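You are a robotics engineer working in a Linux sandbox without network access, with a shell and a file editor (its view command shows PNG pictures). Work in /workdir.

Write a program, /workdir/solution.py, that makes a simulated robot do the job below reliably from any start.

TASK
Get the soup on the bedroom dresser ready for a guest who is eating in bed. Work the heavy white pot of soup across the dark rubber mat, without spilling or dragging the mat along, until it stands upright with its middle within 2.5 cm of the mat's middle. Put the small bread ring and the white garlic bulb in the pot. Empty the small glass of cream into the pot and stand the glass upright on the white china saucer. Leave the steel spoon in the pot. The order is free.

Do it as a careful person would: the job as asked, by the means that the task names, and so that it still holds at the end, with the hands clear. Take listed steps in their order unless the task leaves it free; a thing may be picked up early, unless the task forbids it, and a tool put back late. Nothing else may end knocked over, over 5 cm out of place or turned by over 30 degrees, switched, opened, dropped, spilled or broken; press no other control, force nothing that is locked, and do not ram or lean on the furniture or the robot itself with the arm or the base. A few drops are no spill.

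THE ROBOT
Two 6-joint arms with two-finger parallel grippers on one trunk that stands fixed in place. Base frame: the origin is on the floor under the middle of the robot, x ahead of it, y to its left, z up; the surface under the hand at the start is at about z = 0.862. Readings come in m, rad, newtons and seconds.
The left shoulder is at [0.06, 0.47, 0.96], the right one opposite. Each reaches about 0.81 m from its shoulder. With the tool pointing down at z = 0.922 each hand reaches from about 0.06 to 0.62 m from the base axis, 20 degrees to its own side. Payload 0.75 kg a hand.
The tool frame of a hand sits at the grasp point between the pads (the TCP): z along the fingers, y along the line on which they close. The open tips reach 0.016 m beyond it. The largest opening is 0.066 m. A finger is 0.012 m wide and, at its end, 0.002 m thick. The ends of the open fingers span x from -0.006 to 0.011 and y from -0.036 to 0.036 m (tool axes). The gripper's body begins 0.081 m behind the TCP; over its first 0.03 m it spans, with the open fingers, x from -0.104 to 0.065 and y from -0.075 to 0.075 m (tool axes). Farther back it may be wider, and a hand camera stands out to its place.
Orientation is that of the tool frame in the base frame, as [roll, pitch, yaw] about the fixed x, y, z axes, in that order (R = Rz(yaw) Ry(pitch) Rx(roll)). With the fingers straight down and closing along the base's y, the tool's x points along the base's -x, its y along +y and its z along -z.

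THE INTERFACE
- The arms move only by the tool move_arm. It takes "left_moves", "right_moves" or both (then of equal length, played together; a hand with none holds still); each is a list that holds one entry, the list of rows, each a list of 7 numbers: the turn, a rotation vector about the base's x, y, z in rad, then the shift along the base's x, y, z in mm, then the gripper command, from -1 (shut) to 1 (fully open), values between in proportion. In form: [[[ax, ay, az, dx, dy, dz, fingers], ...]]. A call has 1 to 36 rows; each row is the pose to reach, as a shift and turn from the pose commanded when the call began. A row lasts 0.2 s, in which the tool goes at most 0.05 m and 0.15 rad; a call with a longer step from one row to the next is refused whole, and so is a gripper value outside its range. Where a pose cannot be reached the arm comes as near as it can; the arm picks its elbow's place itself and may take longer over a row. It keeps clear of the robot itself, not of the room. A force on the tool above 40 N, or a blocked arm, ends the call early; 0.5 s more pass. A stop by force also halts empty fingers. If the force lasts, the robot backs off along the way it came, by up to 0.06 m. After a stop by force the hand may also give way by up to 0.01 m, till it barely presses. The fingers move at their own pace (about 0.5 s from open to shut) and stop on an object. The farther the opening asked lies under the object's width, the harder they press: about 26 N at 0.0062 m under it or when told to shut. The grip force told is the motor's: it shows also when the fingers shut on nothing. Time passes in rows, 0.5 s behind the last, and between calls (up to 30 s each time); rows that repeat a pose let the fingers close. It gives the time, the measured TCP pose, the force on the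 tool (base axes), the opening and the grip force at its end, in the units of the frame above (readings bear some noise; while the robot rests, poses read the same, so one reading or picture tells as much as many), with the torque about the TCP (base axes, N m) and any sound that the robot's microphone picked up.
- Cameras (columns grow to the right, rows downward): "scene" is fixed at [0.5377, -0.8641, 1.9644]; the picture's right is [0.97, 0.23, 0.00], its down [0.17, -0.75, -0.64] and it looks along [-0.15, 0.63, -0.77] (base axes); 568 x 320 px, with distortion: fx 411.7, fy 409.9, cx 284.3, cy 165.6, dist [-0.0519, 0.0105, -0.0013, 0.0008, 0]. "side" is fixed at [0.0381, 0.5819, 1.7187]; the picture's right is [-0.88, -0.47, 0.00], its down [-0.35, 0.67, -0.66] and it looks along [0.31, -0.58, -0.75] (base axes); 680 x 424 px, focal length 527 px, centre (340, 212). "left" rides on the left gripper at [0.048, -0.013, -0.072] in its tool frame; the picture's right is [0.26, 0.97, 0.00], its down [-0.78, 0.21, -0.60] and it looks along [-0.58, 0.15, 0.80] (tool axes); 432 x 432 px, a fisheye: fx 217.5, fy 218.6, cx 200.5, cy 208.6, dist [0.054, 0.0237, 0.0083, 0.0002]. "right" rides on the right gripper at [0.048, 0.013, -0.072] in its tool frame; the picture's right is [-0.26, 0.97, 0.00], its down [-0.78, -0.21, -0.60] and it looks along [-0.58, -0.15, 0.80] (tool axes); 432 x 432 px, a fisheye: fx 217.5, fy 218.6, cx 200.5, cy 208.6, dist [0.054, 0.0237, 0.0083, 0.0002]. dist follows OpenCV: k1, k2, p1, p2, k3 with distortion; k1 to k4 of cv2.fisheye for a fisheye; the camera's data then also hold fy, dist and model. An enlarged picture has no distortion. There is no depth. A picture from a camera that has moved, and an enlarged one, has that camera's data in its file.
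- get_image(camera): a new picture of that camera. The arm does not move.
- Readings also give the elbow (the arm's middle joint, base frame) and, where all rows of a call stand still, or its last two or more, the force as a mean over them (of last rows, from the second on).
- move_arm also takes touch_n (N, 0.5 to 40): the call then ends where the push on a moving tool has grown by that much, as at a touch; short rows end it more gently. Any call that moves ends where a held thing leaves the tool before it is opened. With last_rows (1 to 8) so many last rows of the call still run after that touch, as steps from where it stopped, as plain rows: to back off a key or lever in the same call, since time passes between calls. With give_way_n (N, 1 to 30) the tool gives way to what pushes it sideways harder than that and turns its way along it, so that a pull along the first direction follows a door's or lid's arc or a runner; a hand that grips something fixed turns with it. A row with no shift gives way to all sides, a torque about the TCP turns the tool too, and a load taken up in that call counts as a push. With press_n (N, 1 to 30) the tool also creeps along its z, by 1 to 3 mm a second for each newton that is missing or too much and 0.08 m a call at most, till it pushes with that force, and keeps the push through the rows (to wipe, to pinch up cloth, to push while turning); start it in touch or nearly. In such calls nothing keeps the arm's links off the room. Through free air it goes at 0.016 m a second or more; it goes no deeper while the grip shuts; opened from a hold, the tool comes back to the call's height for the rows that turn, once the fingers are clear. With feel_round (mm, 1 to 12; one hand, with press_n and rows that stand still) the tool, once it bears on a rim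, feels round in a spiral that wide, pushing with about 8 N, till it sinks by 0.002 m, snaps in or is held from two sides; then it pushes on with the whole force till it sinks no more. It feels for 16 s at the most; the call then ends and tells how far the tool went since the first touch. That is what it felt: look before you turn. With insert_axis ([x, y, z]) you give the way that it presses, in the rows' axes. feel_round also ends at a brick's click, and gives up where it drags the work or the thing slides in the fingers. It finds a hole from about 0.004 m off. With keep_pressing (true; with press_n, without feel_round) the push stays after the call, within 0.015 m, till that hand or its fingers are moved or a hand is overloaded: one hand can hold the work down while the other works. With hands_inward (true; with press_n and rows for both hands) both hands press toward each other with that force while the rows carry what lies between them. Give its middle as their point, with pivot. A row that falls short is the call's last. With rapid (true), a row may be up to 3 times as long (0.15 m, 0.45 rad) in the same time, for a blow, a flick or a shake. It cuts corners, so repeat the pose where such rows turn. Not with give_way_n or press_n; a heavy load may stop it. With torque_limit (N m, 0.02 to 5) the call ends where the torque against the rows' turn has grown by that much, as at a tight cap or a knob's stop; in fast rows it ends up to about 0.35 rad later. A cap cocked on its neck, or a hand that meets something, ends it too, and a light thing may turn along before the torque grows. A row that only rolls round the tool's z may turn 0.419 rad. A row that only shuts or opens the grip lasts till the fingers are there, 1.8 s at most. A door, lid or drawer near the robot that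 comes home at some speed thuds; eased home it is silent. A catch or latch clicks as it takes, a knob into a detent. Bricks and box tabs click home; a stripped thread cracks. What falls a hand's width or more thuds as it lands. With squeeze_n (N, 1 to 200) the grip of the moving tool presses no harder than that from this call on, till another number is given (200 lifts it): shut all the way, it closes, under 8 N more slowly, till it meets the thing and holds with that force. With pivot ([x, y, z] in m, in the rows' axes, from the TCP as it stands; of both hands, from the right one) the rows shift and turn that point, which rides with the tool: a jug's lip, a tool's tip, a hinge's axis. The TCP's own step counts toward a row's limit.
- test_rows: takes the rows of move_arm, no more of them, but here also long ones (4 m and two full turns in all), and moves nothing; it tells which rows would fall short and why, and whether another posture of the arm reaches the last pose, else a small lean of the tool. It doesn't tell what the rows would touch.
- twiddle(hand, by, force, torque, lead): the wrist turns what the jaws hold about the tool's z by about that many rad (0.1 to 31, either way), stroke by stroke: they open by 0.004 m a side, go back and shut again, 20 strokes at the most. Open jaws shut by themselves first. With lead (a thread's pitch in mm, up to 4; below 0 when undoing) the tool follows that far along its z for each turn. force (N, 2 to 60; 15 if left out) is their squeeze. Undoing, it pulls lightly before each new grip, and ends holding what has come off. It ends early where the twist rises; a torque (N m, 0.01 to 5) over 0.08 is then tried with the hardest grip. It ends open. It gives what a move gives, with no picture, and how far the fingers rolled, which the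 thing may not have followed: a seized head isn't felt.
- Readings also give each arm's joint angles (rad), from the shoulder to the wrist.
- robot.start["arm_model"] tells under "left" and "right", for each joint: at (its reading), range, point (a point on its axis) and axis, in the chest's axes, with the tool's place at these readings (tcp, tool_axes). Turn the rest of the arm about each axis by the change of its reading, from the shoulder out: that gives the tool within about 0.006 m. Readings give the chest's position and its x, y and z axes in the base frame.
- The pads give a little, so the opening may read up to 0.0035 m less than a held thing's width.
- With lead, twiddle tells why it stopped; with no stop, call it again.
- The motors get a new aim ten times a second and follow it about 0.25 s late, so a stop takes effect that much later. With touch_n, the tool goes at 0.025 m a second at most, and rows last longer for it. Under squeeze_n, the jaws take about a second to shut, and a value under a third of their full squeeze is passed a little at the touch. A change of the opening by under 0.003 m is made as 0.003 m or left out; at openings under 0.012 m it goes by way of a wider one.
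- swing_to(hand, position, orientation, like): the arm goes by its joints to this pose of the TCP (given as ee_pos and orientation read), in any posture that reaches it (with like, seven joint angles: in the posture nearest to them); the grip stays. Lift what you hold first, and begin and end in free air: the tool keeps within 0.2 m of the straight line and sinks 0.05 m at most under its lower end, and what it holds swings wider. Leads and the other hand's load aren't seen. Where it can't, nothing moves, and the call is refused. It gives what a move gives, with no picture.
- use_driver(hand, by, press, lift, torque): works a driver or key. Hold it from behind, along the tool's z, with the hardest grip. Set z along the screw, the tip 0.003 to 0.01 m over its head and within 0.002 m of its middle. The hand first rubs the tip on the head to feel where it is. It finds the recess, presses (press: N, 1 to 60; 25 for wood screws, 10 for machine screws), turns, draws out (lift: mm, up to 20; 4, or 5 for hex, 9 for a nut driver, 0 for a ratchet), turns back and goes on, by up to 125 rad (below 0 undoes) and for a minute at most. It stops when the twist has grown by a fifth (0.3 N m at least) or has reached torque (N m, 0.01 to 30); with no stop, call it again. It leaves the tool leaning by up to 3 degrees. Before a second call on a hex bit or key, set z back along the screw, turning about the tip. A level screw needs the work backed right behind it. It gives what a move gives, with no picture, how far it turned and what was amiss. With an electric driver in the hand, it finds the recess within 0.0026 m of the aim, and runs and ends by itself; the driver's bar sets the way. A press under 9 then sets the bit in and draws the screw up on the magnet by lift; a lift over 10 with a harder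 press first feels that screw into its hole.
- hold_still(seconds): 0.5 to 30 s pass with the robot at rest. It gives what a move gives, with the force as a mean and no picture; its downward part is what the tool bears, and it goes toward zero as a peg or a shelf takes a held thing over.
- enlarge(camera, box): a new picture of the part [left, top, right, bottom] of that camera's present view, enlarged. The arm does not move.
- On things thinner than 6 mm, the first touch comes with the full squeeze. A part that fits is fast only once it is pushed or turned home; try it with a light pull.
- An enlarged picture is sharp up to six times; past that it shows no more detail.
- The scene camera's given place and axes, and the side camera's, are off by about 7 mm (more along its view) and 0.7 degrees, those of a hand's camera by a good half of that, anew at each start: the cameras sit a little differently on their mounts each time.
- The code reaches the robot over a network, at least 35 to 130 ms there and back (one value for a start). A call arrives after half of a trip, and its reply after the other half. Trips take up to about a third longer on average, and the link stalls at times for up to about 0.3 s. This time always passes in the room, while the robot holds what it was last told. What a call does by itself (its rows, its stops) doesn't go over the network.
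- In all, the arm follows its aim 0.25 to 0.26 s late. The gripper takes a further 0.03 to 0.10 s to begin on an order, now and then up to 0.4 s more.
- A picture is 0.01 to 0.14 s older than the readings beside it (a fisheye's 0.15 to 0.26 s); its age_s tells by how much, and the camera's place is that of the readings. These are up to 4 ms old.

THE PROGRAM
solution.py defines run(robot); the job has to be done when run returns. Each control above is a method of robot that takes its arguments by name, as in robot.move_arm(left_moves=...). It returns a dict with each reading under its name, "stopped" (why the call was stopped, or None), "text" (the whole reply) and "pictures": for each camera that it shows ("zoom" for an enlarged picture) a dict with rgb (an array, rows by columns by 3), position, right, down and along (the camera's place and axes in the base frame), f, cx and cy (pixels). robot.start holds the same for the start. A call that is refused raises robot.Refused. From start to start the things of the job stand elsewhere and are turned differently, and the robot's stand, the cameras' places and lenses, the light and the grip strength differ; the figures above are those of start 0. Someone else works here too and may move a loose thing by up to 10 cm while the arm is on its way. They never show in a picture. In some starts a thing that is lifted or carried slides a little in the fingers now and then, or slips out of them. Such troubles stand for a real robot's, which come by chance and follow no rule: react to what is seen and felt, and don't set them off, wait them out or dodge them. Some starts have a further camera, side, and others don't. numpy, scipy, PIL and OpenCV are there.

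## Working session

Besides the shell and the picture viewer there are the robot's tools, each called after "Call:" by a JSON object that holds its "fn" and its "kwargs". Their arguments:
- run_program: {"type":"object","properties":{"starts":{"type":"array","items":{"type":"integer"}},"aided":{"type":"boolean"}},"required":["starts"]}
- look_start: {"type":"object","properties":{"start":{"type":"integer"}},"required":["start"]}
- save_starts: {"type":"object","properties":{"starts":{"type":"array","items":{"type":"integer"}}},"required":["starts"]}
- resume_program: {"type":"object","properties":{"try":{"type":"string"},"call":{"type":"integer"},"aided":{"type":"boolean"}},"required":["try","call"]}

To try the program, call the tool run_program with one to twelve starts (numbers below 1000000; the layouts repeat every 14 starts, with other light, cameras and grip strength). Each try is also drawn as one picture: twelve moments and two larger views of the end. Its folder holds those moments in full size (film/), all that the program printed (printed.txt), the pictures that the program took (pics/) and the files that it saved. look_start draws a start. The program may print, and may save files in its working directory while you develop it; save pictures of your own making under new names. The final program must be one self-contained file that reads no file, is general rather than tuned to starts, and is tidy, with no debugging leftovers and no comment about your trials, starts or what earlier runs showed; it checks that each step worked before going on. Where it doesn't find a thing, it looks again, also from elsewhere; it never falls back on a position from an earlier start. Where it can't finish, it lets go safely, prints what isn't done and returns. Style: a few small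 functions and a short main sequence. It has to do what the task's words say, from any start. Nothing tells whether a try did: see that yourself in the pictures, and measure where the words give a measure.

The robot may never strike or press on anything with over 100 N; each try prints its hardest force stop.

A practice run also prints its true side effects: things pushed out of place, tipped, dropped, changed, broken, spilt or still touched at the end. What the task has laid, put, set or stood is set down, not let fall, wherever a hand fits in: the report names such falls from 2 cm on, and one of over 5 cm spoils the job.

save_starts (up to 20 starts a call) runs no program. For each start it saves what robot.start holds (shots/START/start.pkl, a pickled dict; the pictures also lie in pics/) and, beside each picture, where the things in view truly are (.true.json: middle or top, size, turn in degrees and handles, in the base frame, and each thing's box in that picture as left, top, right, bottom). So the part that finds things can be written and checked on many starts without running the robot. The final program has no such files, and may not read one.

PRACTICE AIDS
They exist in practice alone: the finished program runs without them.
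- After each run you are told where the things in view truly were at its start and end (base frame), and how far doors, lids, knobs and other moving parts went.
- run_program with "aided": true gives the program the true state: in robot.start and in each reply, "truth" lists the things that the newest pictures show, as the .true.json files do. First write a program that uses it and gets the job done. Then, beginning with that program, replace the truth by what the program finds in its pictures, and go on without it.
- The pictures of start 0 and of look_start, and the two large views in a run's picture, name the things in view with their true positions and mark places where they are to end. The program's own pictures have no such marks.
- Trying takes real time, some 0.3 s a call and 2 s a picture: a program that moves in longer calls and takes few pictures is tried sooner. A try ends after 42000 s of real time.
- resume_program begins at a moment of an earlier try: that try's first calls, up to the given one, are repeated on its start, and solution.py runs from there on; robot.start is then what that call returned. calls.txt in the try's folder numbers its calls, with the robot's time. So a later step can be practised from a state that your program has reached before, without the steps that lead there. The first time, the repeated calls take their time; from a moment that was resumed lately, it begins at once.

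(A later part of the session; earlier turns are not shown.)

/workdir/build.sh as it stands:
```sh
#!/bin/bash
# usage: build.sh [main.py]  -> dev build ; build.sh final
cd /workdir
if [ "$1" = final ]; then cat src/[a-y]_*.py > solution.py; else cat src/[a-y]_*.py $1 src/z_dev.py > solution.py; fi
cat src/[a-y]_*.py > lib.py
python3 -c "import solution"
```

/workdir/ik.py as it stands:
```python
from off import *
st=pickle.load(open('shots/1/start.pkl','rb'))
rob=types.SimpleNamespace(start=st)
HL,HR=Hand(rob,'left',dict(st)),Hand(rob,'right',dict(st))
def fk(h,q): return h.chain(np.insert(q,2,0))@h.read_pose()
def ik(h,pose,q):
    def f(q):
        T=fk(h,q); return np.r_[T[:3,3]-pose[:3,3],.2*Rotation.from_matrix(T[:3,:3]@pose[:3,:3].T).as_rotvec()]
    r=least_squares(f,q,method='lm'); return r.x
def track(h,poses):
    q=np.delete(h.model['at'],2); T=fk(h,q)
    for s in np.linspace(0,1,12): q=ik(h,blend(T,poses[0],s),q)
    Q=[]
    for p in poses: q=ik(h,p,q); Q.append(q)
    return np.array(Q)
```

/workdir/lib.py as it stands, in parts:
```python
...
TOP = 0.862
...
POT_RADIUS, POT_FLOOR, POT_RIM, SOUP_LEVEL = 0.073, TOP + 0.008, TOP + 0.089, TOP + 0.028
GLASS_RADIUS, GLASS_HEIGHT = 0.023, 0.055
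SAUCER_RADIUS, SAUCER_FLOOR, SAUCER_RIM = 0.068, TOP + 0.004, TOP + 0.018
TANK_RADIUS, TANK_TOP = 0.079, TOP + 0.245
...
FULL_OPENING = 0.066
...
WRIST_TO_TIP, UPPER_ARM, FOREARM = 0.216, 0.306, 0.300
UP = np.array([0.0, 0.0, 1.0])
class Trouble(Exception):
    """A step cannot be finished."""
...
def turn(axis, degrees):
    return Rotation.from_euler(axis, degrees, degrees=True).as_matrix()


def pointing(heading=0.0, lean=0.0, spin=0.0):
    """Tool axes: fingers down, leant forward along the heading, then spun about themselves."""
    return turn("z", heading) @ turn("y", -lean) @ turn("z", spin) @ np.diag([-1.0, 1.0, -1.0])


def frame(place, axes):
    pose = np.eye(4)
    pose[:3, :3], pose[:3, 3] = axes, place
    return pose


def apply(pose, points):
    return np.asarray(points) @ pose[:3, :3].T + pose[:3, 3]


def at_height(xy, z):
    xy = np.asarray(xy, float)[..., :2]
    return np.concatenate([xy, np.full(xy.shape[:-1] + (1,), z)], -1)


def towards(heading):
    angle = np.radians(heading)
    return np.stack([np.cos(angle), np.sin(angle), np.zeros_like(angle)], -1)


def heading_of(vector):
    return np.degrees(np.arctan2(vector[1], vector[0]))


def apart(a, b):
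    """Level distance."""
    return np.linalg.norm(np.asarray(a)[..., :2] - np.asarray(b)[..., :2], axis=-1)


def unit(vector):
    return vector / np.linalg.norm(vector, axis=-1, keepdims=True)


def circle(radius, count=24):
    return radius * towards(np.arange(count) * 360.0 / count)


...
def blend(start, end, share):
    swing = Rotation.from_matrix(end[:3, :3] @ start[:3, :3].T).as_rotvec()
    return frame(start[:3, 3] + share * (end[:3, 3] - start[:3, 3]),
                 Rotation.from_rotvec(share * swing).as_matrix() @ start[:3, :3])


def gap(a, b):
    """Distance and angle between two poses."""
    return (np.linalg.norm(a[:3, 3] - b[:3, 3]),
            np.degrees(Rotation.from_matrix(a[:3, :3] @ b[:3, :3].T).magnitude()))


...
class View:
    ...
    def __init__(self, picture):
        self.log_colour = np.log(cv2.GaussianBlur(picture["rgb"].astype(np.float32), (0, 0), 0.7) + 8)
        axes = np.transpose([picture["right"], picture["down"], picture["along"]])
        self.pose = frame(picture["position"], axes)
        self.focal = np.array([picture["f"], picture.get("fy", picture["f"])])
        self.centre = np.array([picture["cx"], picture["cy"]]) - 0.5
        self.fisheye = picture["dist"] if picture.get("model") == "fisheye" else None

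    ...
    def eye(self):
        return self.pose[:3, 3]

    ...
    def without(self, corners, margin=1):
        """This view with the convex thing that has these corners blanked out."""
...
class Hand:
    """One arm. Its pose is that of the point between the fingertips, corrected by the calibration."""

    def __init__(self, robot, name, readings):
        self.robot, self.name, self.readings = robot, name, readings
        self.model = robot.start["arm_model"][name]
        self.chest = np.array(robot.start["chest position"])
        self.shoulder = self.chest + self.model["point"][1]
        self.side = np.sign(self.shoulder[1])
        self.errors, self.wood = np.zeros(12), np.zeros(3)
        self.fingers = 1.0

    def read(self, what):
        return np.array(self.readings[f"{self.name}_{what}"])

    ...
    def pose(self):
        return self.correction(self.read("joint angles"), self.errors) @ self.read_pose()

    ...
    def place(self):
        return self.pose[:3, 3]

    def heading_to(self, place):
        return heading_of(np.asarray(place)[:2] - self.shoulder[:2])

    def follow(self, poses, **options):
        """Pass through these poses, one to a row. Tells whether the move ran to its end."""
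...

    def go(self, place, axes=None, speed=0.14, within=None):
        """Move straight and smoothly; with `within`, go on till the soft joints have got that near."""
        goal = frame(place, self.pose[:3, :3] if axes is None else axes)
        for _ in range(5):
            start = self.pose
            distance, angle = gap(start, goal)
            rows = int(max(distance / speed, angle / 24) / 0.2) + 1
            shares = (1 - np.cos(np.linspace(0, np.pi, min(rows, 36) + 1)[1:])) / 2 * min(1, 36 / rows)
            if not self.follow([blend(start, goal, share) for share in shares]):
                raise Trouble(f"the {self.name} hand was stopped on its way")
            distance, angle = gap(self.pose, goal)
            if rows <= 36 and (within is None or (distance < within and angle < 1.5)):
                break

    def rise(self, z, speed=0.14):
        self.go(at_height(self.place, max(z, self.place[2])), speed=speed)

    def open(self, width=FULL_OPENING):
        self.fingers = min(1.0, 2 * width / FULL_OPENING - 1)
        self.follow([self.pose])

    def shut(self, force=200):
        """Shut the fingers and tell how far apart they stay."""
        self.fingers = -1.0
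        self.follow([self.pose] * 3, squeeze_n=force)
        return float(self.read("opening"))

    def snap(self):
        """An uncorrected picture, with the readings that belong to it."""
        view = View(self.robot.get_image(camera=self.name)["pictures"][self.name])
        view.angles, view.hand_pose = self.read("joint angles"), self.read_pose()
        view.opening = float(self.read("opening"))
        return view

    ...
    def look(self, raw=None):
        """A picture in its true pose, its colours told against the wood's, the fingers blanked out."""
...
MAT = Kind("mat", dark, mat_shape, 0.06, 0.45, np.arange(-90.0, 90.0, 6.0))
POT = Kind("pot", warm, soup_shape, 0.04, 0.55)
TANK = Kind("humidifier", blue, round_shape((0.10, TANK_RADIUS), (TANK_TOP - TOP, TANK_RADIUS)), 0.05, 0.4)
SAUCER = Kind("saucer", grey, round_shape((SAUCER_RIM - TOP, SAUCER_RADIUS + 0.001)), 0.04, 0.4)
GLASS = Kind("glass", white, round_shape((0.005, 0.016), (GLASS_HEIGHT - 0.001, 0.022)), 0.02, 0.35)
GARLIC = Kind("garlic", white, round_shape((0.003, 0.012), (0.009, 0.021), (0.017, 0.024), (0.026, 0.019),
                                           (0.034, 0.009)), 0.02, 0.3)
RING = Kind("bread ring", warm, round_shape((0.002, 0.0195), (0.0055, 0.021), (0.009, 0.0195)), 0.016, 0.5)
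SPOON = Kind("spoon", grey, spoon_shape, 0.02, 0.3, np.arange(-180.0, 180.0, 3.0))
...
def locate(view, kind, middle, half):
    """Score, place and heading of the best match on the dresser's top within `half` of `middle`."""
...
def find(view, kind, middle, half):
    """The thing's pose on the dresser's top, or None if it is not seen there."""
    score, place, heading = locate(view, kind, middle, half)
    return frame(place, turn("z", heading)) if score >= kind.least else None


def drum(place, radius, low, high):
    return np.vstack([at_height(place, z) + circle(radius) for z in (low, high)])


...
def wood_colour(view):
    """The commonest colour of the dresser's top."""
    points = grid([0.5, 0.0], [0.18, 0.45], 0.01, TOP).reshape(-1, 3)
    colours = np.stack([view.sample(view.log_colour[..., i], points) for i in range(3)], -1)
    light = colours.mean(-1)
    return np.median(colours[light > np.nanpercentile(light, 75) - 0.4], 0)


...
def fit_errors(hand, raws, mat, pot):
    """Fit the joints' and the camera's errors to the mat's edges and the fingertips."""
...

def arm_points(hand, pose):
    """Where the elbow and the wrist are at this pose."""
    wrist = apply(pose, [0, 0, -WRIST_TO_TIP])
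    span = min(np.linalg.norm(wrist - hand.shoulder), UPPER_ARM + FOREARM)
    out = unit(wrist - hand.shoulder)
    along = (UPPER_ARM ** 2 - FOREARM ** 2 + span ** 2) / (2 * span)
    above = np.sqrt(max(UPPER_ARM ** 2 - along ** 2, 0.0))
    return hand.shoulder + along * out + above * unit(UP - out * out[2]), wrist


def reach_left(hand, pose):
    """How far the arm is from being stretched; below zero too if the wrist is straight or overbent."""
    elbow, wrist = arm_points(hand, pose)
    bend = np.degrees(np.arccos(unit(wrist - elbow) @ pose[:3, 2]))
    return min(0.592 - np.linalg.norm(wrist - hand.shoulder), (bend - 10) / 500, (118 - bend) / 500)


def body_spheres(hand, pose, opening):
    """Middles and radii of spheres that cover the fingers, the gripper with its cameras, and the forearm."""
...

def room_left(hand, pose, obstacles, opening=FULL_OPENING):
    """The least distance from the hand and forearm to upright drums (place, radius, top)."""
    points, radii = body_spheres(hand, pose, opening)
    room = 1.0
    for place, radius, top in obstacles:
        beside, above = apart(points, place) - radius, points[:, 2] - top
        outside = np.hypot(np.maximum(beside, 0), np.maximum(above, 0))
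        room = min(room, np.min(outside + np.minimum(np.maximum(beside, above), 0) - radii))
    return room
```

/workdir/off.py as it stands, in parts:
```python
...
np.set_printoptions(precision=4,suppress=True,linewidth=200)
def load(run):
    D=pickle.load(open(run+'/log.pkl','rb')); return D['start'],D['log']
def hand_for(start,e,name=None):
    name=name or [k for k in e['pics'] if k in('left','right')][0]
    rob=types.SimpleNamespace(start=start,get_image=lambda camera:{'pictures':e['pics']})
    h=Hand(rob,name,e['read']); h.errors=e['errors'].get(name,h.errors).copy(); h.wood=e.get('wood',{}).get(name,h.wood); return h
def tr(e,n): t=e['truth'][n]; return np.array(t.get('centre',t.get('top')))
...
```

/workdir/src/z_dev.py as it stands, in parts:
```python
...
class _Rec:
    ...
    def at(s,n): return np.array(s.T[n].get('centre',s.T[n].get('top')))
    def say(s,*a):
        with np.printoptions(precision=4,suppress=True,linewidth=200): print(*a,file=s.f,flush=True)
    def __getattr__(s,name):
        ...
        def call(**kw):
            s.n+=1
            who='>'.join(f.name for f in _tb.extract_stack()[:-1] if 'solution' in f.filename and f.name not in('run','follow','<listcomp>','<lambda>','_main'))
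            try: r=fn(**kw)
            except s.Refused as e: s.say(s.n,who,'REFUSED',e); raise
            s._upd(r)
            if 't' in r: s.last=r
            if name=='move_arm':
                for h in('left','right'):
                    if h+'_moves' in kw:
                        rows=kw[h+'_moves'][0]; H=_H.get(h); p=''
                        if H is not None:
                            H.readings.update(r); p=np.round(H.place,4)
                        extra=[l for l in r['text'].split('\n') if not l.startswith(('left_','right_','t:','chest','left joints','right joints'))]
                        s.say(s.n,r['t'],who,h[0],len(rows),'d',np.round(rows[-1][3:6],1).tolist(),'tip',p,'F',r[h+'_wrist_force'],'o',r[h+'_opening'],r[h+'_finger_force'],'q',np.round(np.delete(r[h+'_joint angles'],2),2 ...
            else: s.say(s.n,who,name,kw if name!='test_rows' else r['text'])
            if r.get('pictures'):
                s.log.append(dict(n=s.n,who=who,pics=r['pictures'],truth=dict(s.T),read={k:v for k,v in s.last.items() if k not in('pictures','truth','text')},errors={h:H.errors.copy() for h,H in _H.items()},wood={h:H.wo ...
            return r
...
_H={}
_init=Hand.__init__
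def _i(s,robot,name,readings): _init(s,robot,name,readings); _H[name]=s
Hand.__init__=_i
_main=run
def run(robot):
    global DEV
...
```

View /workdir/start0/pics/000_scene.png

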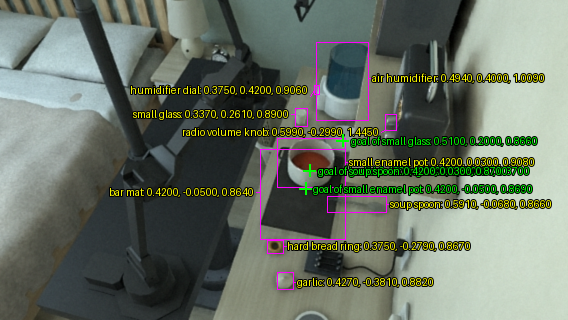

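```bash
cd /workdir && cat > src/d_setup.py <<'EOF'
# ---------------------------------------------------------------- getting ready

def overlook(hand, swing=0.0):
    """Bring the camera to where it sees the mat and this hand's side of the dresser."""
    hand.go([0.27, hand.side * 0.17, 1.16], pointing(hand.side * (swing - 15), 25))


def park(hand):
    hand.rise(1.06)
    hand.go([0.25, hand.side * 0.35, 1.16], pointing(-hand.side * 30))


def calibrate(hand):
    """Picture the mat from several poses, fit the hand's errors and tell (x, y, heading) of the mat."""
    for swing in (0, -20, 15):
        overlook(hand, swing)
        raws = [hand.snap()]
        hand.errors, hand.wood = np.zeros(12), wood_colour(raws[0])
        view = hand.look(raws[0])
        score, mat, heading = locate(view, MAT, [0.48, 0.0], [0.15, 0.35])
        if score < MAT.least:
            continue
        pot = locate(view, POT, mat, 0.17)[1]
        for aside, reach, z, lean, spin in ((0, 0.44, 1.10, 20, 70), (0, 0.44, 1.10, 20, 0), (0, 0.44, 1.10, 20, -70),
                                            (12, 0.47, 1.06, 20, -60), (-12, 0.30, 1.05, 25, 0)):
            way = hand.heading_to(mat) - hand.side * aside
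            hand.go(at_height(hand.shoulder + reach * towards(way), z), pointing(way, lean, -hand.side * spin))
            raws.append(hand.snap())
        mat, quality = fit_errors(hand, raws, np.r_[mat[:2], heading], pot)
        if quality > 0.3:
            park(hand)
            return mat
    raise Trouble("the mat is not found")


def align(hands, mats):
    """Turn the two waists' errors until both hands see the mat at one place, and tell its pose."""
    sweeps = [np.cross(hand.model["axis"][0], at_height(mat, 0) - hand.shoulder)[:2] for hand, mat in zip(hands, mats)]
    angles = np.linalg.solve(np.c_[sweeps[0], -sweeps[1]], mats[1][:2] - mats[0][:2])
    for hand, angle in zip(hands, angles):
        hand.errors[0] += angle
    heading = mats[0][2] + np.degrees(angles[0]) * hands[0].model["axis"][0][2]
    return frame(at_height(mats[0][:2] + angles[0] * sweeps[0], TOP), turn("z", heading))


EOF
cat > p3.py <<'EOF'
def st(robot,h,tag):
    h.snap(); T=robot.T
    robot.say('##',tag,*[(n[:5],T[n]['centre'],T[n]['yaw'],T[n].get('tilt')) for n in('small enamel pot','bar mat','soup spoon')])
def run(robot):
    rd=dict(robot.start); L,R=Hand(robot,'left',rd),Hand(robot,'right',rd)
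    mats=[calibrate(R),calibrate(L)]; mat=align((R,L),mats)
    robot.say('##',mats,mat[:2,3],heading_of(mat[:,0]),np.degrees(R.errors[:6]),np.degrees(L.errors[:6]))
    overlook(R); pot=find(R.look(),POT,mat[:3,3],.15)[:3,3]; robot.say('## pot',pot)
    wall=pot+[0,-.071,0]; ax=pointing(R.heading_to(wall),10,-R.heading_to(wall))
    ax=pointing(0,12)
    R.go(at_height(wall,1.0),ax); R.open(.03); st(robot,R,'above')
    R.go(at_height(wall,.915),ax,speed=.06,within=.003)
    robot.say('## shut',R.shut()); st(robot,R,'grip')
    for k in range(8):
        p=R.pose; R.follow([frame(p[:3,3]+[0,-.004*i,0],p[:3,:3]) for i in (1,2,3)]); st(robot,R,k)
    R.open(.03); R.rise(1.05); st(robot,R,'end')
EOF
./build.sh p3.py
```

```text
(no output)
```

Call:
{"fn": "run_program", "kwargs": {"starts": [0], "aided": true}}

```text
start 0: the program ran to its end; ended at 92 s after 71 calls; force stops 0; side effects: none; picture: runs/005_start0/film.png
truly, at the start (base frame, m): small enamel pot middle [0.42, 0.03, 0.908], turned 0.0 degrees; bar mat middle [0.42, -0.05, 0.864], turned -90.0 degrees; hard bread ring middle [0.375, -0.279, 0.867], turned -116.0 degrees; small pot top [0.42, 0.03, 0.87], turned 0.0 degrees; garlic middle [0.427, -0.381, 0.882], turned 21.0 degrees; small glass middle [0.337, 0.261, 0.89], turned 117.0 degrees; saucer top [0.51, 0.2, 0.866], turned -90.0 degrees; soup spoon middle [0.591, -0.068, 0.866], turned -90.0 degrees; humidifier dial middle [0.375, 0.42, 0.906], turned to 0.0 degrees (shut 0.0, open 90.0); air humidifier middle [0.494, 0.4, 1.009], turned -90.0 degrees; lid middle [0.6, 0.55, 1.055], turned -90.0 degrees; bottle of soft water middle [0.6, 0.55, 0.961], turned -90.0 degrees; radio volume knob middle [0.599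, -0.299, 1.445], turned to 0.0 degrees (shut 0.0, open 270.0)
truly, at the end (base frame, m): small enamel pot middle [0.414, -0.055, 0.908], turned 0.0 degrees; bar mat middle [0.42, -0.049, 0.864], turned -90.0 degrees; hard bread ring middle [0.375, -0.279, 0.867], turned -116.0 degrees; small pot top [0.414, -0.055, 0.87], turned 0.0 degrees; garlic middle [0.427, -0.381, 0.882], turned 21.0 degrees; small glass middle [0.337, 0.261, 0.89], turned 117.0 degrees; saucer top [0.51, 0.2, 0.866], turned -90.0 degrees; soup spoon middle [0.591, -0.067, 0.866], turned -90.0 degrees; battery charger middle [0.525, -0.3, 0.877], turned -90.0 degrees; battery charger middle spring contact middle [0.566, -0.3, 0.888], slid to -0.0 (shut 0.0, open 0.004); battery charger right spring contact middle [0.566, -0.319, 0.888], slid to -0.0 (shut 0.0, open 0.004); humidifier dial middle [0.375, 0.42, 0.906], turned to 0.0 degrees (shut 0.0, open 90.0); battery charger plug middle [0.716, -0.3, 1.032], turned -90.0 degrees; air humidifier middle [0.494, 0.4, 1.009], turned -90.0 degrees; battery charger cord middle [0.673, -0.299, 0.904]; saucer middle [0.51, 0.2, 0.872], turned -90.0 degrees
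truly, parts that move: humidifier dial turns from 0 (shut) to 90 (open) degrees: 0 at the start, 0 to 0 on the way, 0 at the end; radio volume knob turns from 0 (shut) to 270 (open) degrees: 0 at the start, 0 to 0 on the way, 0 at the end; battery charger left spring contact slides from 0 (shut) to 4 (open) mm: -0 at the start, -0 to -0 on the way, -0 at the end; battery charger middle spring contact slides from 0 (shut) to 4 (open) mm: -0 at the start, -0 to -0 on the way, -0 at the end; battery charger right spring contact slides from 0 (shut) to 4 (open) mm: -0 at the start, -0 to -0 on the way, -0 at the end; radio tuning knob turns from 0 (shut) to 270 (open) degrees: 0 at the start, 0 to 0 on the way, 0 at the end; left dresser top drawer slides from 0 (shut) to 300 (open) mm: 0 at the start, 0 to 0 on the way, 0 at the end; right dresser top drawer slides from 0 (shut) to 300 (open) mm: 0 at the start, 0 to 0 on the way, 0 at the end
```

```bash
cd /workdir && grep -v get_image runs/005_start0/log.txt | tail -36 | cut -c1-230
```

```text
37 63.6 calibrate>go l 9 d [32.7, 224.4, -16.2] tip [0.287  0.269  1.0457] F [7.6, -8.5, 5.8] o 0.0661 0.1 q [0.72, -0.46, 2.07, 0.01, 1.13, -0.03]
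39 65.7 calibrate>park>rise>go l 1 d [0.0, 0.0, 17.0] tip [0.2792 0.2781 1.0558] F [1.4, -0.9, -8.0] o 0.0661 0.1 q [0.71, -0.46, 2.03, 0.01, 1.17, -0.03]
40 67.4 calibrate>park>go l 6 d [-29.2, 71.9, 104.2] tip [0.2413 0.3525 1.1698] F [-7.7, 2.8, -10.8] o 0.0661 0.1 q [0.59, -0.38, 1.53, -0.01, 1.92, 0.16]
## [array([ 0.4057, -0.036 ,  1.679 ]), array([ 0.4115, -0.0485,  0.3568])] [ 0.4169 -0.0449] 0.21110013615879122 [-1.4679 -0.1335 -0.1003  3.5482  1.7676 -0.3269] [-0.5973 -0.4141  0.103  -0.2135  3.0078 -6.107 ]
41 69.4 overlook>go r 7 d [23.0, 188.5, -10.1] tip [ 0.2793 -0.1796  1.1533] F [-4.7, -13.3, -11.7] o 0.0661 0.2 q [1.13, -0.1, 1.37, -0.39, 1.62, 0.81]
## pot [0.4157 0.0363 0.862 ]
43 71.8 go r 9 d [136.5, 144.9, -153.3] tip [ 0.4154 -0.0332  1.0002] F [-19.4, -29.1, -11.9] o 0.0661 0.0 q [0.98, 0.74, 0.61, -0.24, 1.65, 0.93]
44 73.2 open r 1 d [0.0, 0.0, 0.0] tip [ 0.4158 -0.0321  1.    ] F [-19.2, -29.2, -12.3] o 0.03 0.1 q [0.98, 0.74, 0.59, -0.24, 1.65, 0.93]
## above ('small', [0.42, 0.03, 0.908], 0.0, 0) ('bar m', [0.42, -0.05, 0.864], -90.0, 0) ('soup ', [0.591, -0.068, 0.866], -90.0, 0)
46 75.4 go r 8 d [-0.0, -2.7, -85.0] tip [ 0.4136 -0.036   0.8939] F [18.2, 28.2, 1.2] o 0.03 0.1 q [0.98, 0.74, 0.96, -0.24, 1.34, 1.0]
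47 76.4 go r 2 d [2.1, 1.2, 21.1] tip [ 0.4161 -0.0365  0.9105] F [-1.0, 0.3, -7.9] o 0.03 0.0 q [0.97, 0.7, 0.96, -0.23, 1.34, 0.98]
48 77.2 go r 1 d [-0.4, 1.8, 4.5] tip [ 0.418  -0.0336  0.919 ] F [15.5, 24.2, 1.3] o 0.03 0.0 q [0.97, 0.69, 0.96, -0.23, 1.33, 0.98]
49 77.9 go r 1 d [-2.2, -1.1, -4.0] tip [ 0.4168 -0.0354  0.9187] F [-0.8, -1.9, -5.9] o 0.03 0.0 q [0.97, 0.69, 0.96, -0.23, 1.34, 0.98]
50 78.7 go r 1 d [-1.0, 0.6, -3.7] tip [ 0.4165 -0.0353  0.9181] F [15.7, 21.4, 3.2] o 0.03 0.0 q [0.97, 0.69, 0.97, -0.23, 1.33, 0.97]
51 80.0 shut r 3 d [0.0, 0.0, 0.0] tip [ 0.4166 -0.0363  0.9177] F [7.7, 9.2, -0.3] o 0.0027 25.9 q [0.97, 0.69, 0.97, -0.24, 1.34, 0.98]
## shut 0.0027
## grip ('small', [0.42, 0.033, 0.909], 0.0, 0) ('bar m', [0.42, -0.048, 0.864], -90.0, 0) ('soup ', [0.591, -0.067, 0.866], -91.0, 0)
53 81.3  r 3 d [0.0, -12.0, 0.0] tip [ 0.4133 -0.0418  0.9176] F [17.7, 28.8, 2.3] o 0.0027 26.3 q [0.97, 0.65, 1.03, -0.24, 1.3, 0.98]
## 0 ('small', [0.418, 0.027, 0.908], -1.0, 0) ('bar m', [0.42, -0.048, 0.864], -90.0, 0) ('soup ', [0.591, -0.067, 0.866], -91.0, 0)
55 82.5  r 3 d [0.0, -12.0, 0.0] tip [ 0.4106 -0.0518  0.9177] F [15.7, 27.5, 3.2] o 0.0027 26.5 q [0.96, 0.61, 1.11, -0.23, 1.26, 0.97]
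## 1 ('small', [0.415, 0.017, 0.908], 0.0, 0) ('bar m', [0.42, -0.049, 0.864], -90.0, 0) ('soup ', [0.591, -0.067, 0.866], -91.0, 0)
57 83.7  r 3 d [0.0, -12.0, 0.0] tip [ 0.4099 -0.0628  0.9176] F [15.2, 27.3, 2.9] o 0.0027 25.9 q [0.95, 0.58, 1.17, -0.23, 1.24, 0.96]
## 2 ('small', [0.414, 0.006, 0.908], 0.0, 0) ('bar m', [0.42, -0.049, 0.864], -90.0, 0) ('soup ', [0.591, -0.067, 0.866], -90.0, 0)
59 84.9  r 3 d [0.0, -12.0, 0.0] tip [ 0.4095 -0.0748  0.9178] F [15.6, 26.7, 2.2] o 0.0027 26.0 q [0.93, 0.54, 1.23, -0.23, 1.21, 0.95]
## 3 ('small', [0.413, -0.006, 0.908], 0.0, 0) ('bar m', [0.42, -0.049, 0.864], -90.0, 0) ('soup ', [0.591, -0.067, 0.866], -90.0, 0)
61 86.2  r 3 d [0.0, -12.0, 0.0] tip [ 0.4104 -0.0868  0.9178] F [14.0, 25.0, 1.4] o 0.0027 25.6 q [0.92, 0.5, 1.29, -0.23, 1.18, 0.94]
## 4 ('small', [0.414, -0.018, 0.908], 0.0, 0) ('bar m', [0.42, -0.049, 0.864], -90.0, 0) ('soup ', [0.591, -0.067, 0.866], -90.0, 0)
63 87.4  r 3 d [0.0, -12.0, 0.0] tip [ 0.4103 -0.0989  0.9179] F [14.2, 23.9, 0.2] o 0.0027 26.4 q [0.9, 0.47, 1.34, -0.23, 1.16, 0.93]
## 5 ('small', [0.414, -0.03, 0.908], 0.0, 0) ('bar m', [0.42, -0.049, 0.864], -90.0, 0) ('soup ', [0.591, -0.067, 0.866], -90.0, 0)
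65 88.6  r 3 d [0.0, -12.0, 0.0] tip [ 0.4101 -0.1111  0.9179] F [14.8, 23.2, 0.1] o 0.0027 26.4 q [0.88, 0.44, 1.4, -0.22, 1.14, 0.92]
## 6 ('small', [0.414, -0.042, 0.908], 0.0, 0) ('bar m', [0.42, -0.049, 0.864], -90.0, 0) ('soup ', [0.591, -0.067, 0.866], -90.0, 0)
67 89.8  r 3 d [0.0, -12.0, 0.0] tip [ 0.4098 -0.1234  0.918 ] F [13.8, 23.0, -0.1] o 0.0027 25.8 q [0.87, 0.41, 1.44, -0.22, 1.12, 0.91]
## 7 ('small', [0.414, -0.055, 0.908], 0.0, 0) ('bar m', [0.42, -0.049, 0.864], -90.0, 0) ('soup ', [0.591, -0.067, 0.866], -90.0, 0)
69 90.8 open r 1 d [0.0, 0.0, 0.0] tip [ 0.4131 -0.1277  0.9184] F [7.3, 9.9, -4.9] o 0.0296 0.1 q [0.86, 0.4, 1.45, -0.22, 1.12, 0.9]
70 92.4 rise>go r 5 d [0.0, 0.0, 131.6] tip [ 0.4127 -0.1255  1.055 ] F [-8.4, -7.6, -9.7] o 0.0296 0.1 q [0.86, 0.37, 1.05, -0.2, 1.54, 0.81]
## end ('small', [0.414, -0.055, 0.908], 0.0, 0) ('bar m', [0.42, -0.049, 0.864], -90.0, 0) ('soup ', [0.591, -0.067, 0.866], -90.0, 0)
```

View /workdir/runs/005_start0/film.png

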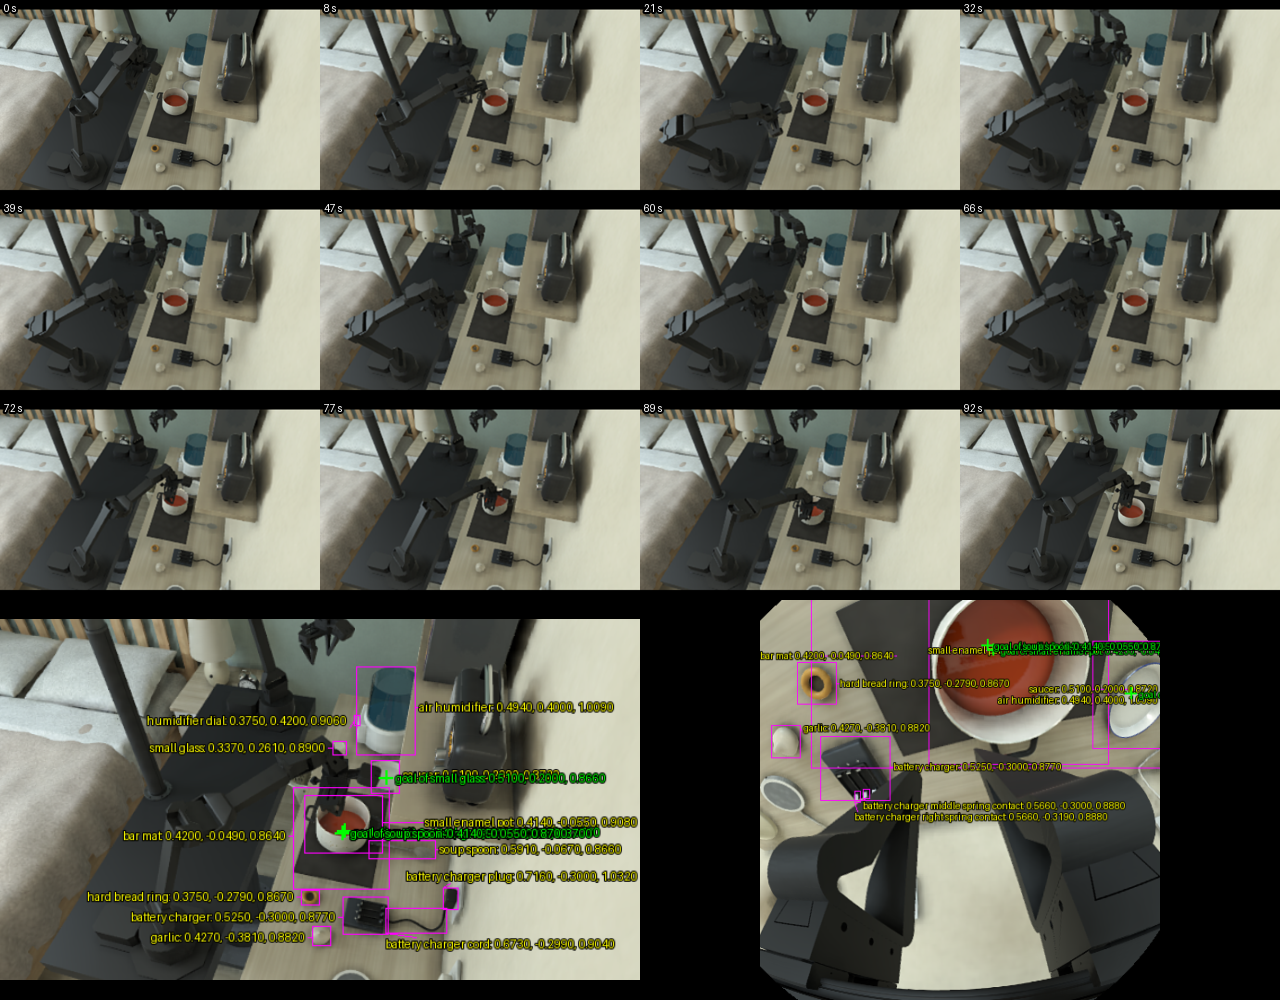

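```bash
cd /workdir && python3 - <<'EOF'
import re
s=open('src/a_core.py').read()
old=s[s.index("    def go(self"):s.index("    def rise(self")]
new='''    def glide(self, poses):
        for first in range(0, len(poses), 36):
            if not self.follow(poses[first:first + 36]):
                raise Trouble(f"the {self.name} hand was stopped: {self.readings['stopped']}")

    def go(self, goal, speed=0.14):
        """Move straight and smoothly to a pose."""
        start = self.pose
        distance, angle = gap(start, goal)
        rows = int(max(distance / speed, angle / 24) / 0.2) + 1
        self.glide([blend(start, goal, share) for share in eased(rows)])

    def settle(self, goal, within=0.003):
        """Move to a pose in ever smaller steps, since the soft joints trail and overshoot."""
        for _ in range(6):
            distance, angle = gap(self.pose, goal)
            if distance < within and angle < 2:
                break
            self.go(blend(self.pose, goal, 1 - 0.02 / distance if distance > 0.035 else 1), 0.07)

    def bear_down(self, goal):
        """Move down to a pose that lies a little under a surface, till that surface bears the hand."""
        self.settle(raised(goal, 0.016))
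        for _ in range(4):
            height = self.place[2]
            self.go(goal, 0.03)
            if self.place[2] < goal[2, 3] + 0.002 or self.place[2] > height - 0.001:
                break

'''
s=s.replace(old,new)
s=s.replace('''        self.go(at_height(self.place, max(z, self.place[2])), speed=speed)
''','''        if self.place[2] < z - 0.005:
            self.go(raised(self.pose, z - self.place[2]), speed)
''')
s=s.replace('''def gap(a, b):''','''def eased(count):
    return (1 - np.cos(np.linspace(0, np.pi, count + 1)[1:])) / 2


def raised(pose, height):
    return frame(pose[:3, 3] + height * UP, pose[:3, :3])


def gap(a, b):''')
s=s.replace('''    def __init__(self, robot, name, readings):
        self.robot, self.name, self.readings = robot, name, readings''','''    def __init__(self, robot, name, readings, known):
        self.robot, self.name, self.readings, self.known = robot, name, readings, known''')
open('src/a_core.py','w').write(s)

s=open('src/z_dev.py').read()
s=s.replace("def _i(s,robot,name,readings): _init(s,robot,name,readings)","def _i(s,robot,name,*a): _init(s,robot,name,*a)")
s=s.replace("wood={h:H.wood.copy() for h,H in _H.items()})","wood={h:H.wood.copy() for h,H in _H.items()},known={k.name:np.copy(v) for H in _H.values() for k,v in H.known.items()})")
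s=s.replace("_main=run\n",'''_TN={'mat':'bar mat','pot':'small enamel pot','humidifier':'air humidifier','saucer':'saucer','glass':'small glass','garlic':'garlic','bread ring':'hard bread ring','spoon':'soup spoon'}
_loc=locate
def locate(view,kind,middle,half,*a,**k):
    r=_loc(view,kind,middle,half,*a,**k); t=DEV.T.get(_TN.get(kind.name)); x=''
    if t:
        p=np.array(t.get('centre',t.get('top')))+(.0655*towards(t['yaw']+90.) if kind is SPOON else 0); x=('err',np.round((r[1]-p)[:2]*1e3),'z',p[2],'yaw',t.get('yaw'),'tilt',t.get('tilt'))
    DEV.say('# locate',kind.name,'%.2f'%r[0],r[1][:2],'%.1f'%r[2],*x)
    DEV.log[-1].setdefault('loc',[]).append((kind.name,np.copy(middle),half,r))
    return r
_main=run
''')
open('src/z_dev.py','w').write(s)
s=open('off.py').read().replace("Hand(rob,name,e['read'])","Hand(rob,name,e['read'],{KINDS[k]:v for k,v in e.get('known',{}).items()})").replace("def load(","KINDS={k.name:k for k in globals().values() if isinstance(k,Kind)}\ndef load(")
open('off.py','w').write(s)
s=open('ik.py').read().replace("dict(st))","dict(st),{})")
open('ik.py','w').write(s)

s=open('src/c_plan.py').read()
s=s[:s.index("def room_left")]+'''def room_left(hand, pose, obstacles, opening):
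    """The least distance from the hand and forearm to upright drums (x, y, radius, top)."""
    points, radii = body_spheres(hand, pose, opening)
    beside, above = apart(points[:, None], obstacles) - obstacles[:, 2], points[:, 2:] - obstacles[:, 3]
    outside = np.hypot(np.maximum(beside, 0), np.maximum(above, 0))
    return np.min(outside + np.minimum(np.maximum(beside, above), 0) - radii[:, None])


def drums_of(kind, pose):
    return [[*apply(pose, [ahead, 0, 0])[:2], radius, TOP + height] for ahead, radius, height in BULK[kind]]


def obstacles_but(hand, *kinds):
    return np.array([row for kind, pose in hand.known.items() if kind not in kinds for row in drums_of(kind, pose)])


def choose(hand, poses, obstacles, opening=FULL_OPENING):
    """The first of these poses with ample reach and room, else the one with the most."""
    margins = [min(reach_left(hand, raised(pose, 0.02)), room_left(hand, pose, obstacles, opening), 0.02)
               for pose in poses]
    if max(margins) < -0.004:
        raise Trouble(f"the {hand.name} hand has no reach or no room there")
    return poses[int(np.argmax(margins))]


def within_reach(hand, pose):
    """The pose, drawn in towards the shoulder if the arm would be overstretched."""
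    out = apply(pose, [0, 0, -WRIST_TO_TIP]) - hand.shoulder
    excess = max(0.0, np.linalg.norm(out[:2]) - np.sqrt(0.588 ** 2 - out[2] ** 2))
    return frame(pose[:3, 3] - excess * unit(at_height(out, 0)), pose[:3, :3])


def lift(hand, z, speed=0.14):
    if hand.place[2] < z - 0.005:
        hand.go(within_reach(hand, raised(hand.pose, z - hand.place[2])), speed)


def travel(hand, goal, z=TOP + 0.15):
    """Go to a pose over the top of what stands on the dresser."""
    lift(hand, z)
    if goal[2, 3] < z:
        hand.go(within_reach(hand, raised(goal, z - goal[2, 3])))
    hand.go(within_reach(hand, goal))


'''
s=s.replace('''def arm_points''','''# Drums that cover each thing: how far ahead of its place, radius, height.
BULK = {MAT: [], POT: [(0, POT_RADIUS, 0.089), (-0.088, 0.03, 0.072), (0.088, 0.03, 0.072)],
        TANK: [(0, TANK_RADIUS, TANK_TOP - TOP), (0, 0.094, 0.1), (-0.06, 0.068, 0.085), (0.095, 0.02, 0.295)],
        SAUCER: [(0, SAUCER_RADIUS, 0.018)], GLASS: [(0, GLASS_RADIUS, GLASS_HEIGHT + 0.004)],
        GARLIC: [(0, 0.024, 0.044)], RING: [(0, 0.023, 0.011)], SPOON: []}


def arm_points''',1)
open('src/c_plan.py','w').write(s)
s=open('src/a_core.py').read()
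s=s[:s.index("    def rise(self")]+s[s.index("    def open(self"):]
open('src/a_core.py','w').write(s)
EOF
cat src/[a-c]_*.py > lib.py
cat > sp.py <<'EOF'
from ik import *
h=HR
for dy in(0,-.05):
    h.known={POT:frame([.42,.03+dy,TOP],np.eye(3))}; ob=obstacles_but(h)
    print('stand',dy)
    for x in(.545,.555,.565,.575):
        for roll in(0,8,15):
            best=[]
            for yaw in range(0,50,10):
                r=[]
                for lean in range(10,60,5):
                    p=frame([x,-.067+dy,TOP],turn('z',yaw)@turn('x',roll)@pointing(0,lean))
                    a,b=reach_left(h,p),room_left(h,p,ob,.04); r.append((min(a,b),lean,a,b))
                r=max(r); best.append('y%d l%d %.0f/%.0f'%(yaw,r[1],r[2]*1e3,r[3]*1e3))
            print(x,roll,*best,sep=' | ')
EOF
python3 sp.py
```

```text
stand 0
0.545 | 0 | y0 l20 7/-0 | y10 l15 -1/-1 | y20 l15 3/-2 | y30 l35 46/0 | y40 l25 44/11
0.545 | 8 | y0 l15 13/14 | y10 l15 14/11 | y20 l15 14/11 | y30 l20 29/11 | y40 l30 61/24
0.545 | 15 | y0 l15 29/23 | y10 l15 27/22 | y20 l15 22/24 | y30 l20 33/25 | y40 l35 49/35
0.555 | 0 | y0 l25 13/3 | y10 l20 8/2 | y20 l20 13/-0 | y30 l45 16/5 | y40 l25 36/16
0.555 | 8 | y0 l20 19/14 | y10 l20 23/10 | y20 l20 23/11 | y30 l20 22/17 | y40 l35 47/29
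0.555 | 15 | y0 l15 22/30 | y10 l20 35/21 | y20 l20 32/24 | y30 l25 43/27 | y40 l35 52/38
0.565 | 0 | y0 l25 6/6 | y10 l25 16/5 | y20 l20 6/8 | y30 l25 28/10 | y40 l30 47/22
0.565 | 8 | y0 l25 25/16 | y10 l20 15/18 | y20 l20 16/19 | y30 l25 32/21 | y40 l40 33/33
0.565 | 15 | y0 l20 28/29 | y10 l20 27/28 | y20 l25 41/25 | y30 l25 35/33 | y40 l30 44/43
0.575 | 0 | y0 l30 12/0 | y10 l30 24/8 | y20 l25 16/12 | y30 l25 20/17 | y40 l35 51/28
0.575 | 8 | y0 l25 18/16 | y10 l25 23/21 | y20 l25 25/22 | y30 l30 42/26 | y40 l30 37/37
0.575 | 15 | y0 l25 34/27 | y10 l25 35/29 | y20 l25 33/32 | y30 l30 45/36 | y40 l35 53/47
stand -0.05
0.545 | 0 | y0 l10 11/15 | y10 l10 14/6 | y20 l10 17/2 | y30 l10 18/3 | y40 l25 69/11
0.545 | 8 | y0 l10 29/22 | y10 l10 27/18 | y20 l10 25/17 | y30 l10 21/18 | y40 l30 56/24
0.545 | 15 | y0 l10 44/31 | y10 l10 39/29 | y20 l10 31/29 | y30 l15 42/29 | y40 l35 46/35
0.555 | 0 | y0 l15 18/15 | y10 l15 23/8 | y20 l10 9/9 | y30 l10 10/9 | y40 l25 66/16
0.555 | 8 | y0 l15 36/22 | y10 l10 19/25 | y20 l15 35/17 | y30 l15 31/20 | y40 l35 42/29
0.555 | 15 | y0 l10 36/38 | y10 l10 30/35 | y20 l15 41/30 | y30 l15 33/34 | y40 l20 42/40
0.565 | 0 | y0 l20 25/11 | y10 l15 15/16 | y20 l15 19/13 | y30 l15 21/13 | y40 l30 56/22
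0.565 | 8 | y0 l15 28/26 | y10 l15 28/26 | y20 l15 27/24 | y30 l20 42/23 | y40 l35 45/33
0.565 | 15 | y0 l15 43/37 | y10 l15 39/35 | y20 l15 33/36 | y30 l20 43/36 | y40 l25 51/43
0.575 | 0 | y0 l20 17/11 | y10 l20 24/11 | y20 l20 29/16 | y30 l20 31/19 | y40 l35 42/28
0.575 | 8 | y0 l20 35/21 | y10 l20 37/25 | y20 l20 37/27 | y30 l20 34/30 | y40 l25 46/38
0.575 | 15 | y0 l15 35/38 | y10 l20 48/36 | y20 l20 43/38 | y30 l25 53/39 | y40 l30 61/48
```

```bash
cd /workdir && cat > src/d_setup.py <<'EOF'
# ---------------------------------------------------------------- getting ready and looking round

def lookouts(hand):
    """Poses from which the camera sees the mat and this hand's side of the dresser."""
    return [frame([x, hand.side * y, z], pointing(hand.side * heading, lean)) for x, y, z, heading, lean in (
        (0.27, 0.17, 1.16, -15, 25), (0.27, 0.28, 1.15, 0, 20), (0.40, 0.15, 1.10, -25, 30), (0.24, 0.05, 1.10, -10, 25))]


def park(hand):
    travel(hand, frame([0.25, hand.side * 0.35, 1.16], pointing(-hand.side * 30)), TOP + 0.19)


def calibrate(hand):
    """Picture the mat from several poses, fit the hand's errors and tell (x, y, heading) of the mat."""
    for lookout in lookouts(hand):
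        hand.errors = np.zeros(12)
        hand.go(lookout)
        raws = [hand.snap()]
        hand.wood = wood_colour(raws[0])
        view = hand.look(raws[0])
        score, mat, heading = locate(view, MAT, [0.48, 0.0], [0.15, 0.35])
        if score < MAT.least:
            continue
        pot = locate(view, POT, mat, 0.17)[1]
        for aside, reach, z, lean, spin in ((0, 0.44, 1.10, 20, 70), (0, 0.44, 1.10, 20, 0), (0, 0.44, 1.10, 20, -70),
                                            (12, 0.47, 1.06, 20, -60), (-12, 0.30, 1.05, 25, 0)):
            way = hand.heading_to(mat) - hand.side * aside
            hand.go(frame(at_height(hand.shoulder + reach * towards(way), z), pointing(way, lean, -hand.side * spin)))
            raws.append(hand.snap())
        mat, quality = fit_errors(hand, raws, np.r_[mat[:2], heading], pot)
        if quality > 0.3:
            park(hand)
            return mat
    raise Trouble("the mat is not found")


def align(hands, mats):
    """Turn the two waists' errors until both hands see the mat at one place, and tell its pose."""
    sweeps = [np.cross(hand.model["axis"][0], at_height(mat, 0) - hand.shoulder)[:2] for hand, mat in zip(hands, mats)]
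    angles = np.linalg.solve(np.c_[sweeps[0], -sweeps[1]], mats[1][:2] - mats[0][:2])
    for hand, angle in zip(hands, angles):
        hand.errors[0] += angle
    heading = mats[0][2] + np.degrees(angles[0]) * hands[0].model["axis"][0][2]
    return frame(at_height(mats[0][:2] + angles[0] * sweeps[0], TOP), turn("z", heading))


LOOKALIKES = {RING: (POT,), GARLIC: (POT,), GLASS: (POT, TANK), SAUCER: (POT, TANK), SPOON: (POT,), MAT: (POT,)}


def spot(hand, kind, middle, half):
    """Look for a thing from where the hand is, and note its pose if it is seen."""
    view = hand.look()
    for other in LOOKALIKES.get(kind, ()):
        for x, y, radius, top in drums_of(other, hand.known[other]) if other in hand.known else ():
            view = view.without(drum([x, y], radius + 0.003, TOP, top))
    pose = find(view, kind, middle, half)
    if pose is not None:
        hand.known[kind] = pose
    return pose


def seek(hand, kind):
    """Look over the dresser from one lookout after another till the thing is seen."""
    for lookout in lookouts(hand):
        travel(hand, lookout)
        pose = spot(hand, kind, [0.49, hand.side * 0.2], [0.22, 0.35])
        if pose is not None:
            return pose
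    raise Trouble(f"the {kind.name} is not found")


def hover_over(hand, kind, plan, height):
    """Go to a height over the pose planned for a thing, till a close look finds the thing still there."""
    before = hand.known[kind] if kind in hand.known else seek(hand, kind)
    for _ in range(5):
        travel(hand, raised(plan(before), height))
        now = spot(hand, kind, before[:3, 3], 0.11)
        if now is not None and np.less(gap(now, before), (0.015, 10)).all():
            return plan(now)
        before = seek(hand, kind) if now is None else now
    raise Trouble(f"the {kind.name} is not seen clearly")


EOF
cat > src/e_steps.py <<'EOF'
# ---------------------------------------------------------------- taking and letting go

def lift_held(hand, kind, grip, force, widths):
    """Shut on a thing and lift it. Tells the hand's pose as seen from the thing."""
    hand.shut(force)
    pose, thing = hand.pose, hand.known.pop(kind)
    across = unit(at_height(pose[:3, 1], 0))
    thing[:3, 3] += across * (across @ (pose[:3, 3] - thing[:3, 3]))
    thing[:3, :3] = turn("z", heading_of(across) - 90)
    lift(hand, hand.place[2] + 0.03, 0.03)
    if not widths[0] < hand.read("opening") < widths[1]:
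        raise Trouble(f"the {kind.name} is not in the fingers")
    return np.linalg.inv(thing) @ pose


# ---------------------------------------------------------------- the cream

def take_glass(hand):
    def plan(glass):
        place = glass[:3, 3]
        ways = hand.heading_to(place) + np.array([0, 10, -10, 20, -20, 30, -30, 45, 60])
        return choose(hand, [frame(place + 0.006 * towards(way) + 0.022 * UP, pointing(way, 30)) for way in ways],
                      obstacles_but(hand, GLASS))

    hand.open()
    grip = hover_over(hand, GLASS, plan, 0.065)
    hand.settle(raised(grip, 0.045), 0.004)
    hand.settle(grip)
    return lift_held(hand, GLASS, grip, 200, (0.03, 0.052))


def pouring_pose(hand, pot, hold, share):
    """The hand's pose when this share of the pour is done: the glass turns about its lip."""
    way = hand.heading_to(pot[:3, 3])
    lip = GLASS_RADIUS * towards(45.0) + GLASS_HEIGHT * UP
    axes = turn("z", way + 65 + 60 * share) @ turn("y", 106 * share) @ turn("z", -45)
    over = at_height(pot[:3, 3] - 0.012 * towards(way), POT_RIM + 0.075 - 0.02 * min(1.0, 2 * share))
    return frame(over - axes @ lip, axes) @ hold


def pour(hand, hold):
    lift(hand, TOP + 0.14, 0.07)
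    hand.go(pouring_pose(hand, hand.known[POT], hold, 0), 0.07)
    pot = spot(hand, POT, hand.known[POT][:3, 3], 0.11)
    hand.settle(pouring_pose(hand, pot, hold, 0), 0.005)
    for a, b in ((0, .25), (.25, .5), (.5, .75), (.75, 1)):
        hand.glide([pouring_pose(hand, pot, hold, share) for share in np.linspace(a, b, 13)[1:]])
        hand.snap(); hand.robot.get_image(camera='scene')
    hand.glide([hand.pose] * 10)
    hand.snap()
    hand.glide([pouring_pose(hand, pot, hold, 1 - share) for share in eased(30)])
    hand.snap()


def stand_glass(hand, hold):
    def plan(saucer):
        place = at_height(saucer[:3, 3], SAUCER_FLOOR - 0.003)
        way = hand.heading_to(place)
        shifts = np.vstack([np.zeros(3), circle(0.012, 8), circle(0.024, 12)])
        return choose(hand, [frame(place + shift, turn("z", way + aside)) @ hold
                             for shift in shifts for aside in (0, 10, 20, 30)], obstacles_but(hand, SAUCER))

    goal = hover_over(hand, SAUCER, plan, 0.08)
    hand.bear_down(goal)
    hand.snap()
    hand.open()
    lift(hand, hand.place[2] + 0.07, 0.05)
    hand.snap()


EOF
cat > p4.py <<'EOF'
def run(robot):
    rd,known=dict(robot.start),{}; L,R=Hand(robot,'left',rd,known),Hand(robot,'right',rd,known)
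    known[MAT]=align((R,L),[calibrate(R),calibrate(L)])
    L.go(frame([.2,.3,1.16],pointing(10,45))); spot(L,TANK,[.5,.4],.2)
    known[TANK]=frame(at_height(robot.at('air humidifier')-[.009,0,0],TOP),np.eye(3))
    seek(L,POT); seek(L,SAUCER); seek(L,GLASS)
    hold=take_glass(L); robot.say('## hold',hold); L.snap()
    pour(L,hold); stand_glass(L,hold); park(L)
EOF
./build.sh p4.py
```

```text
(no output)
```

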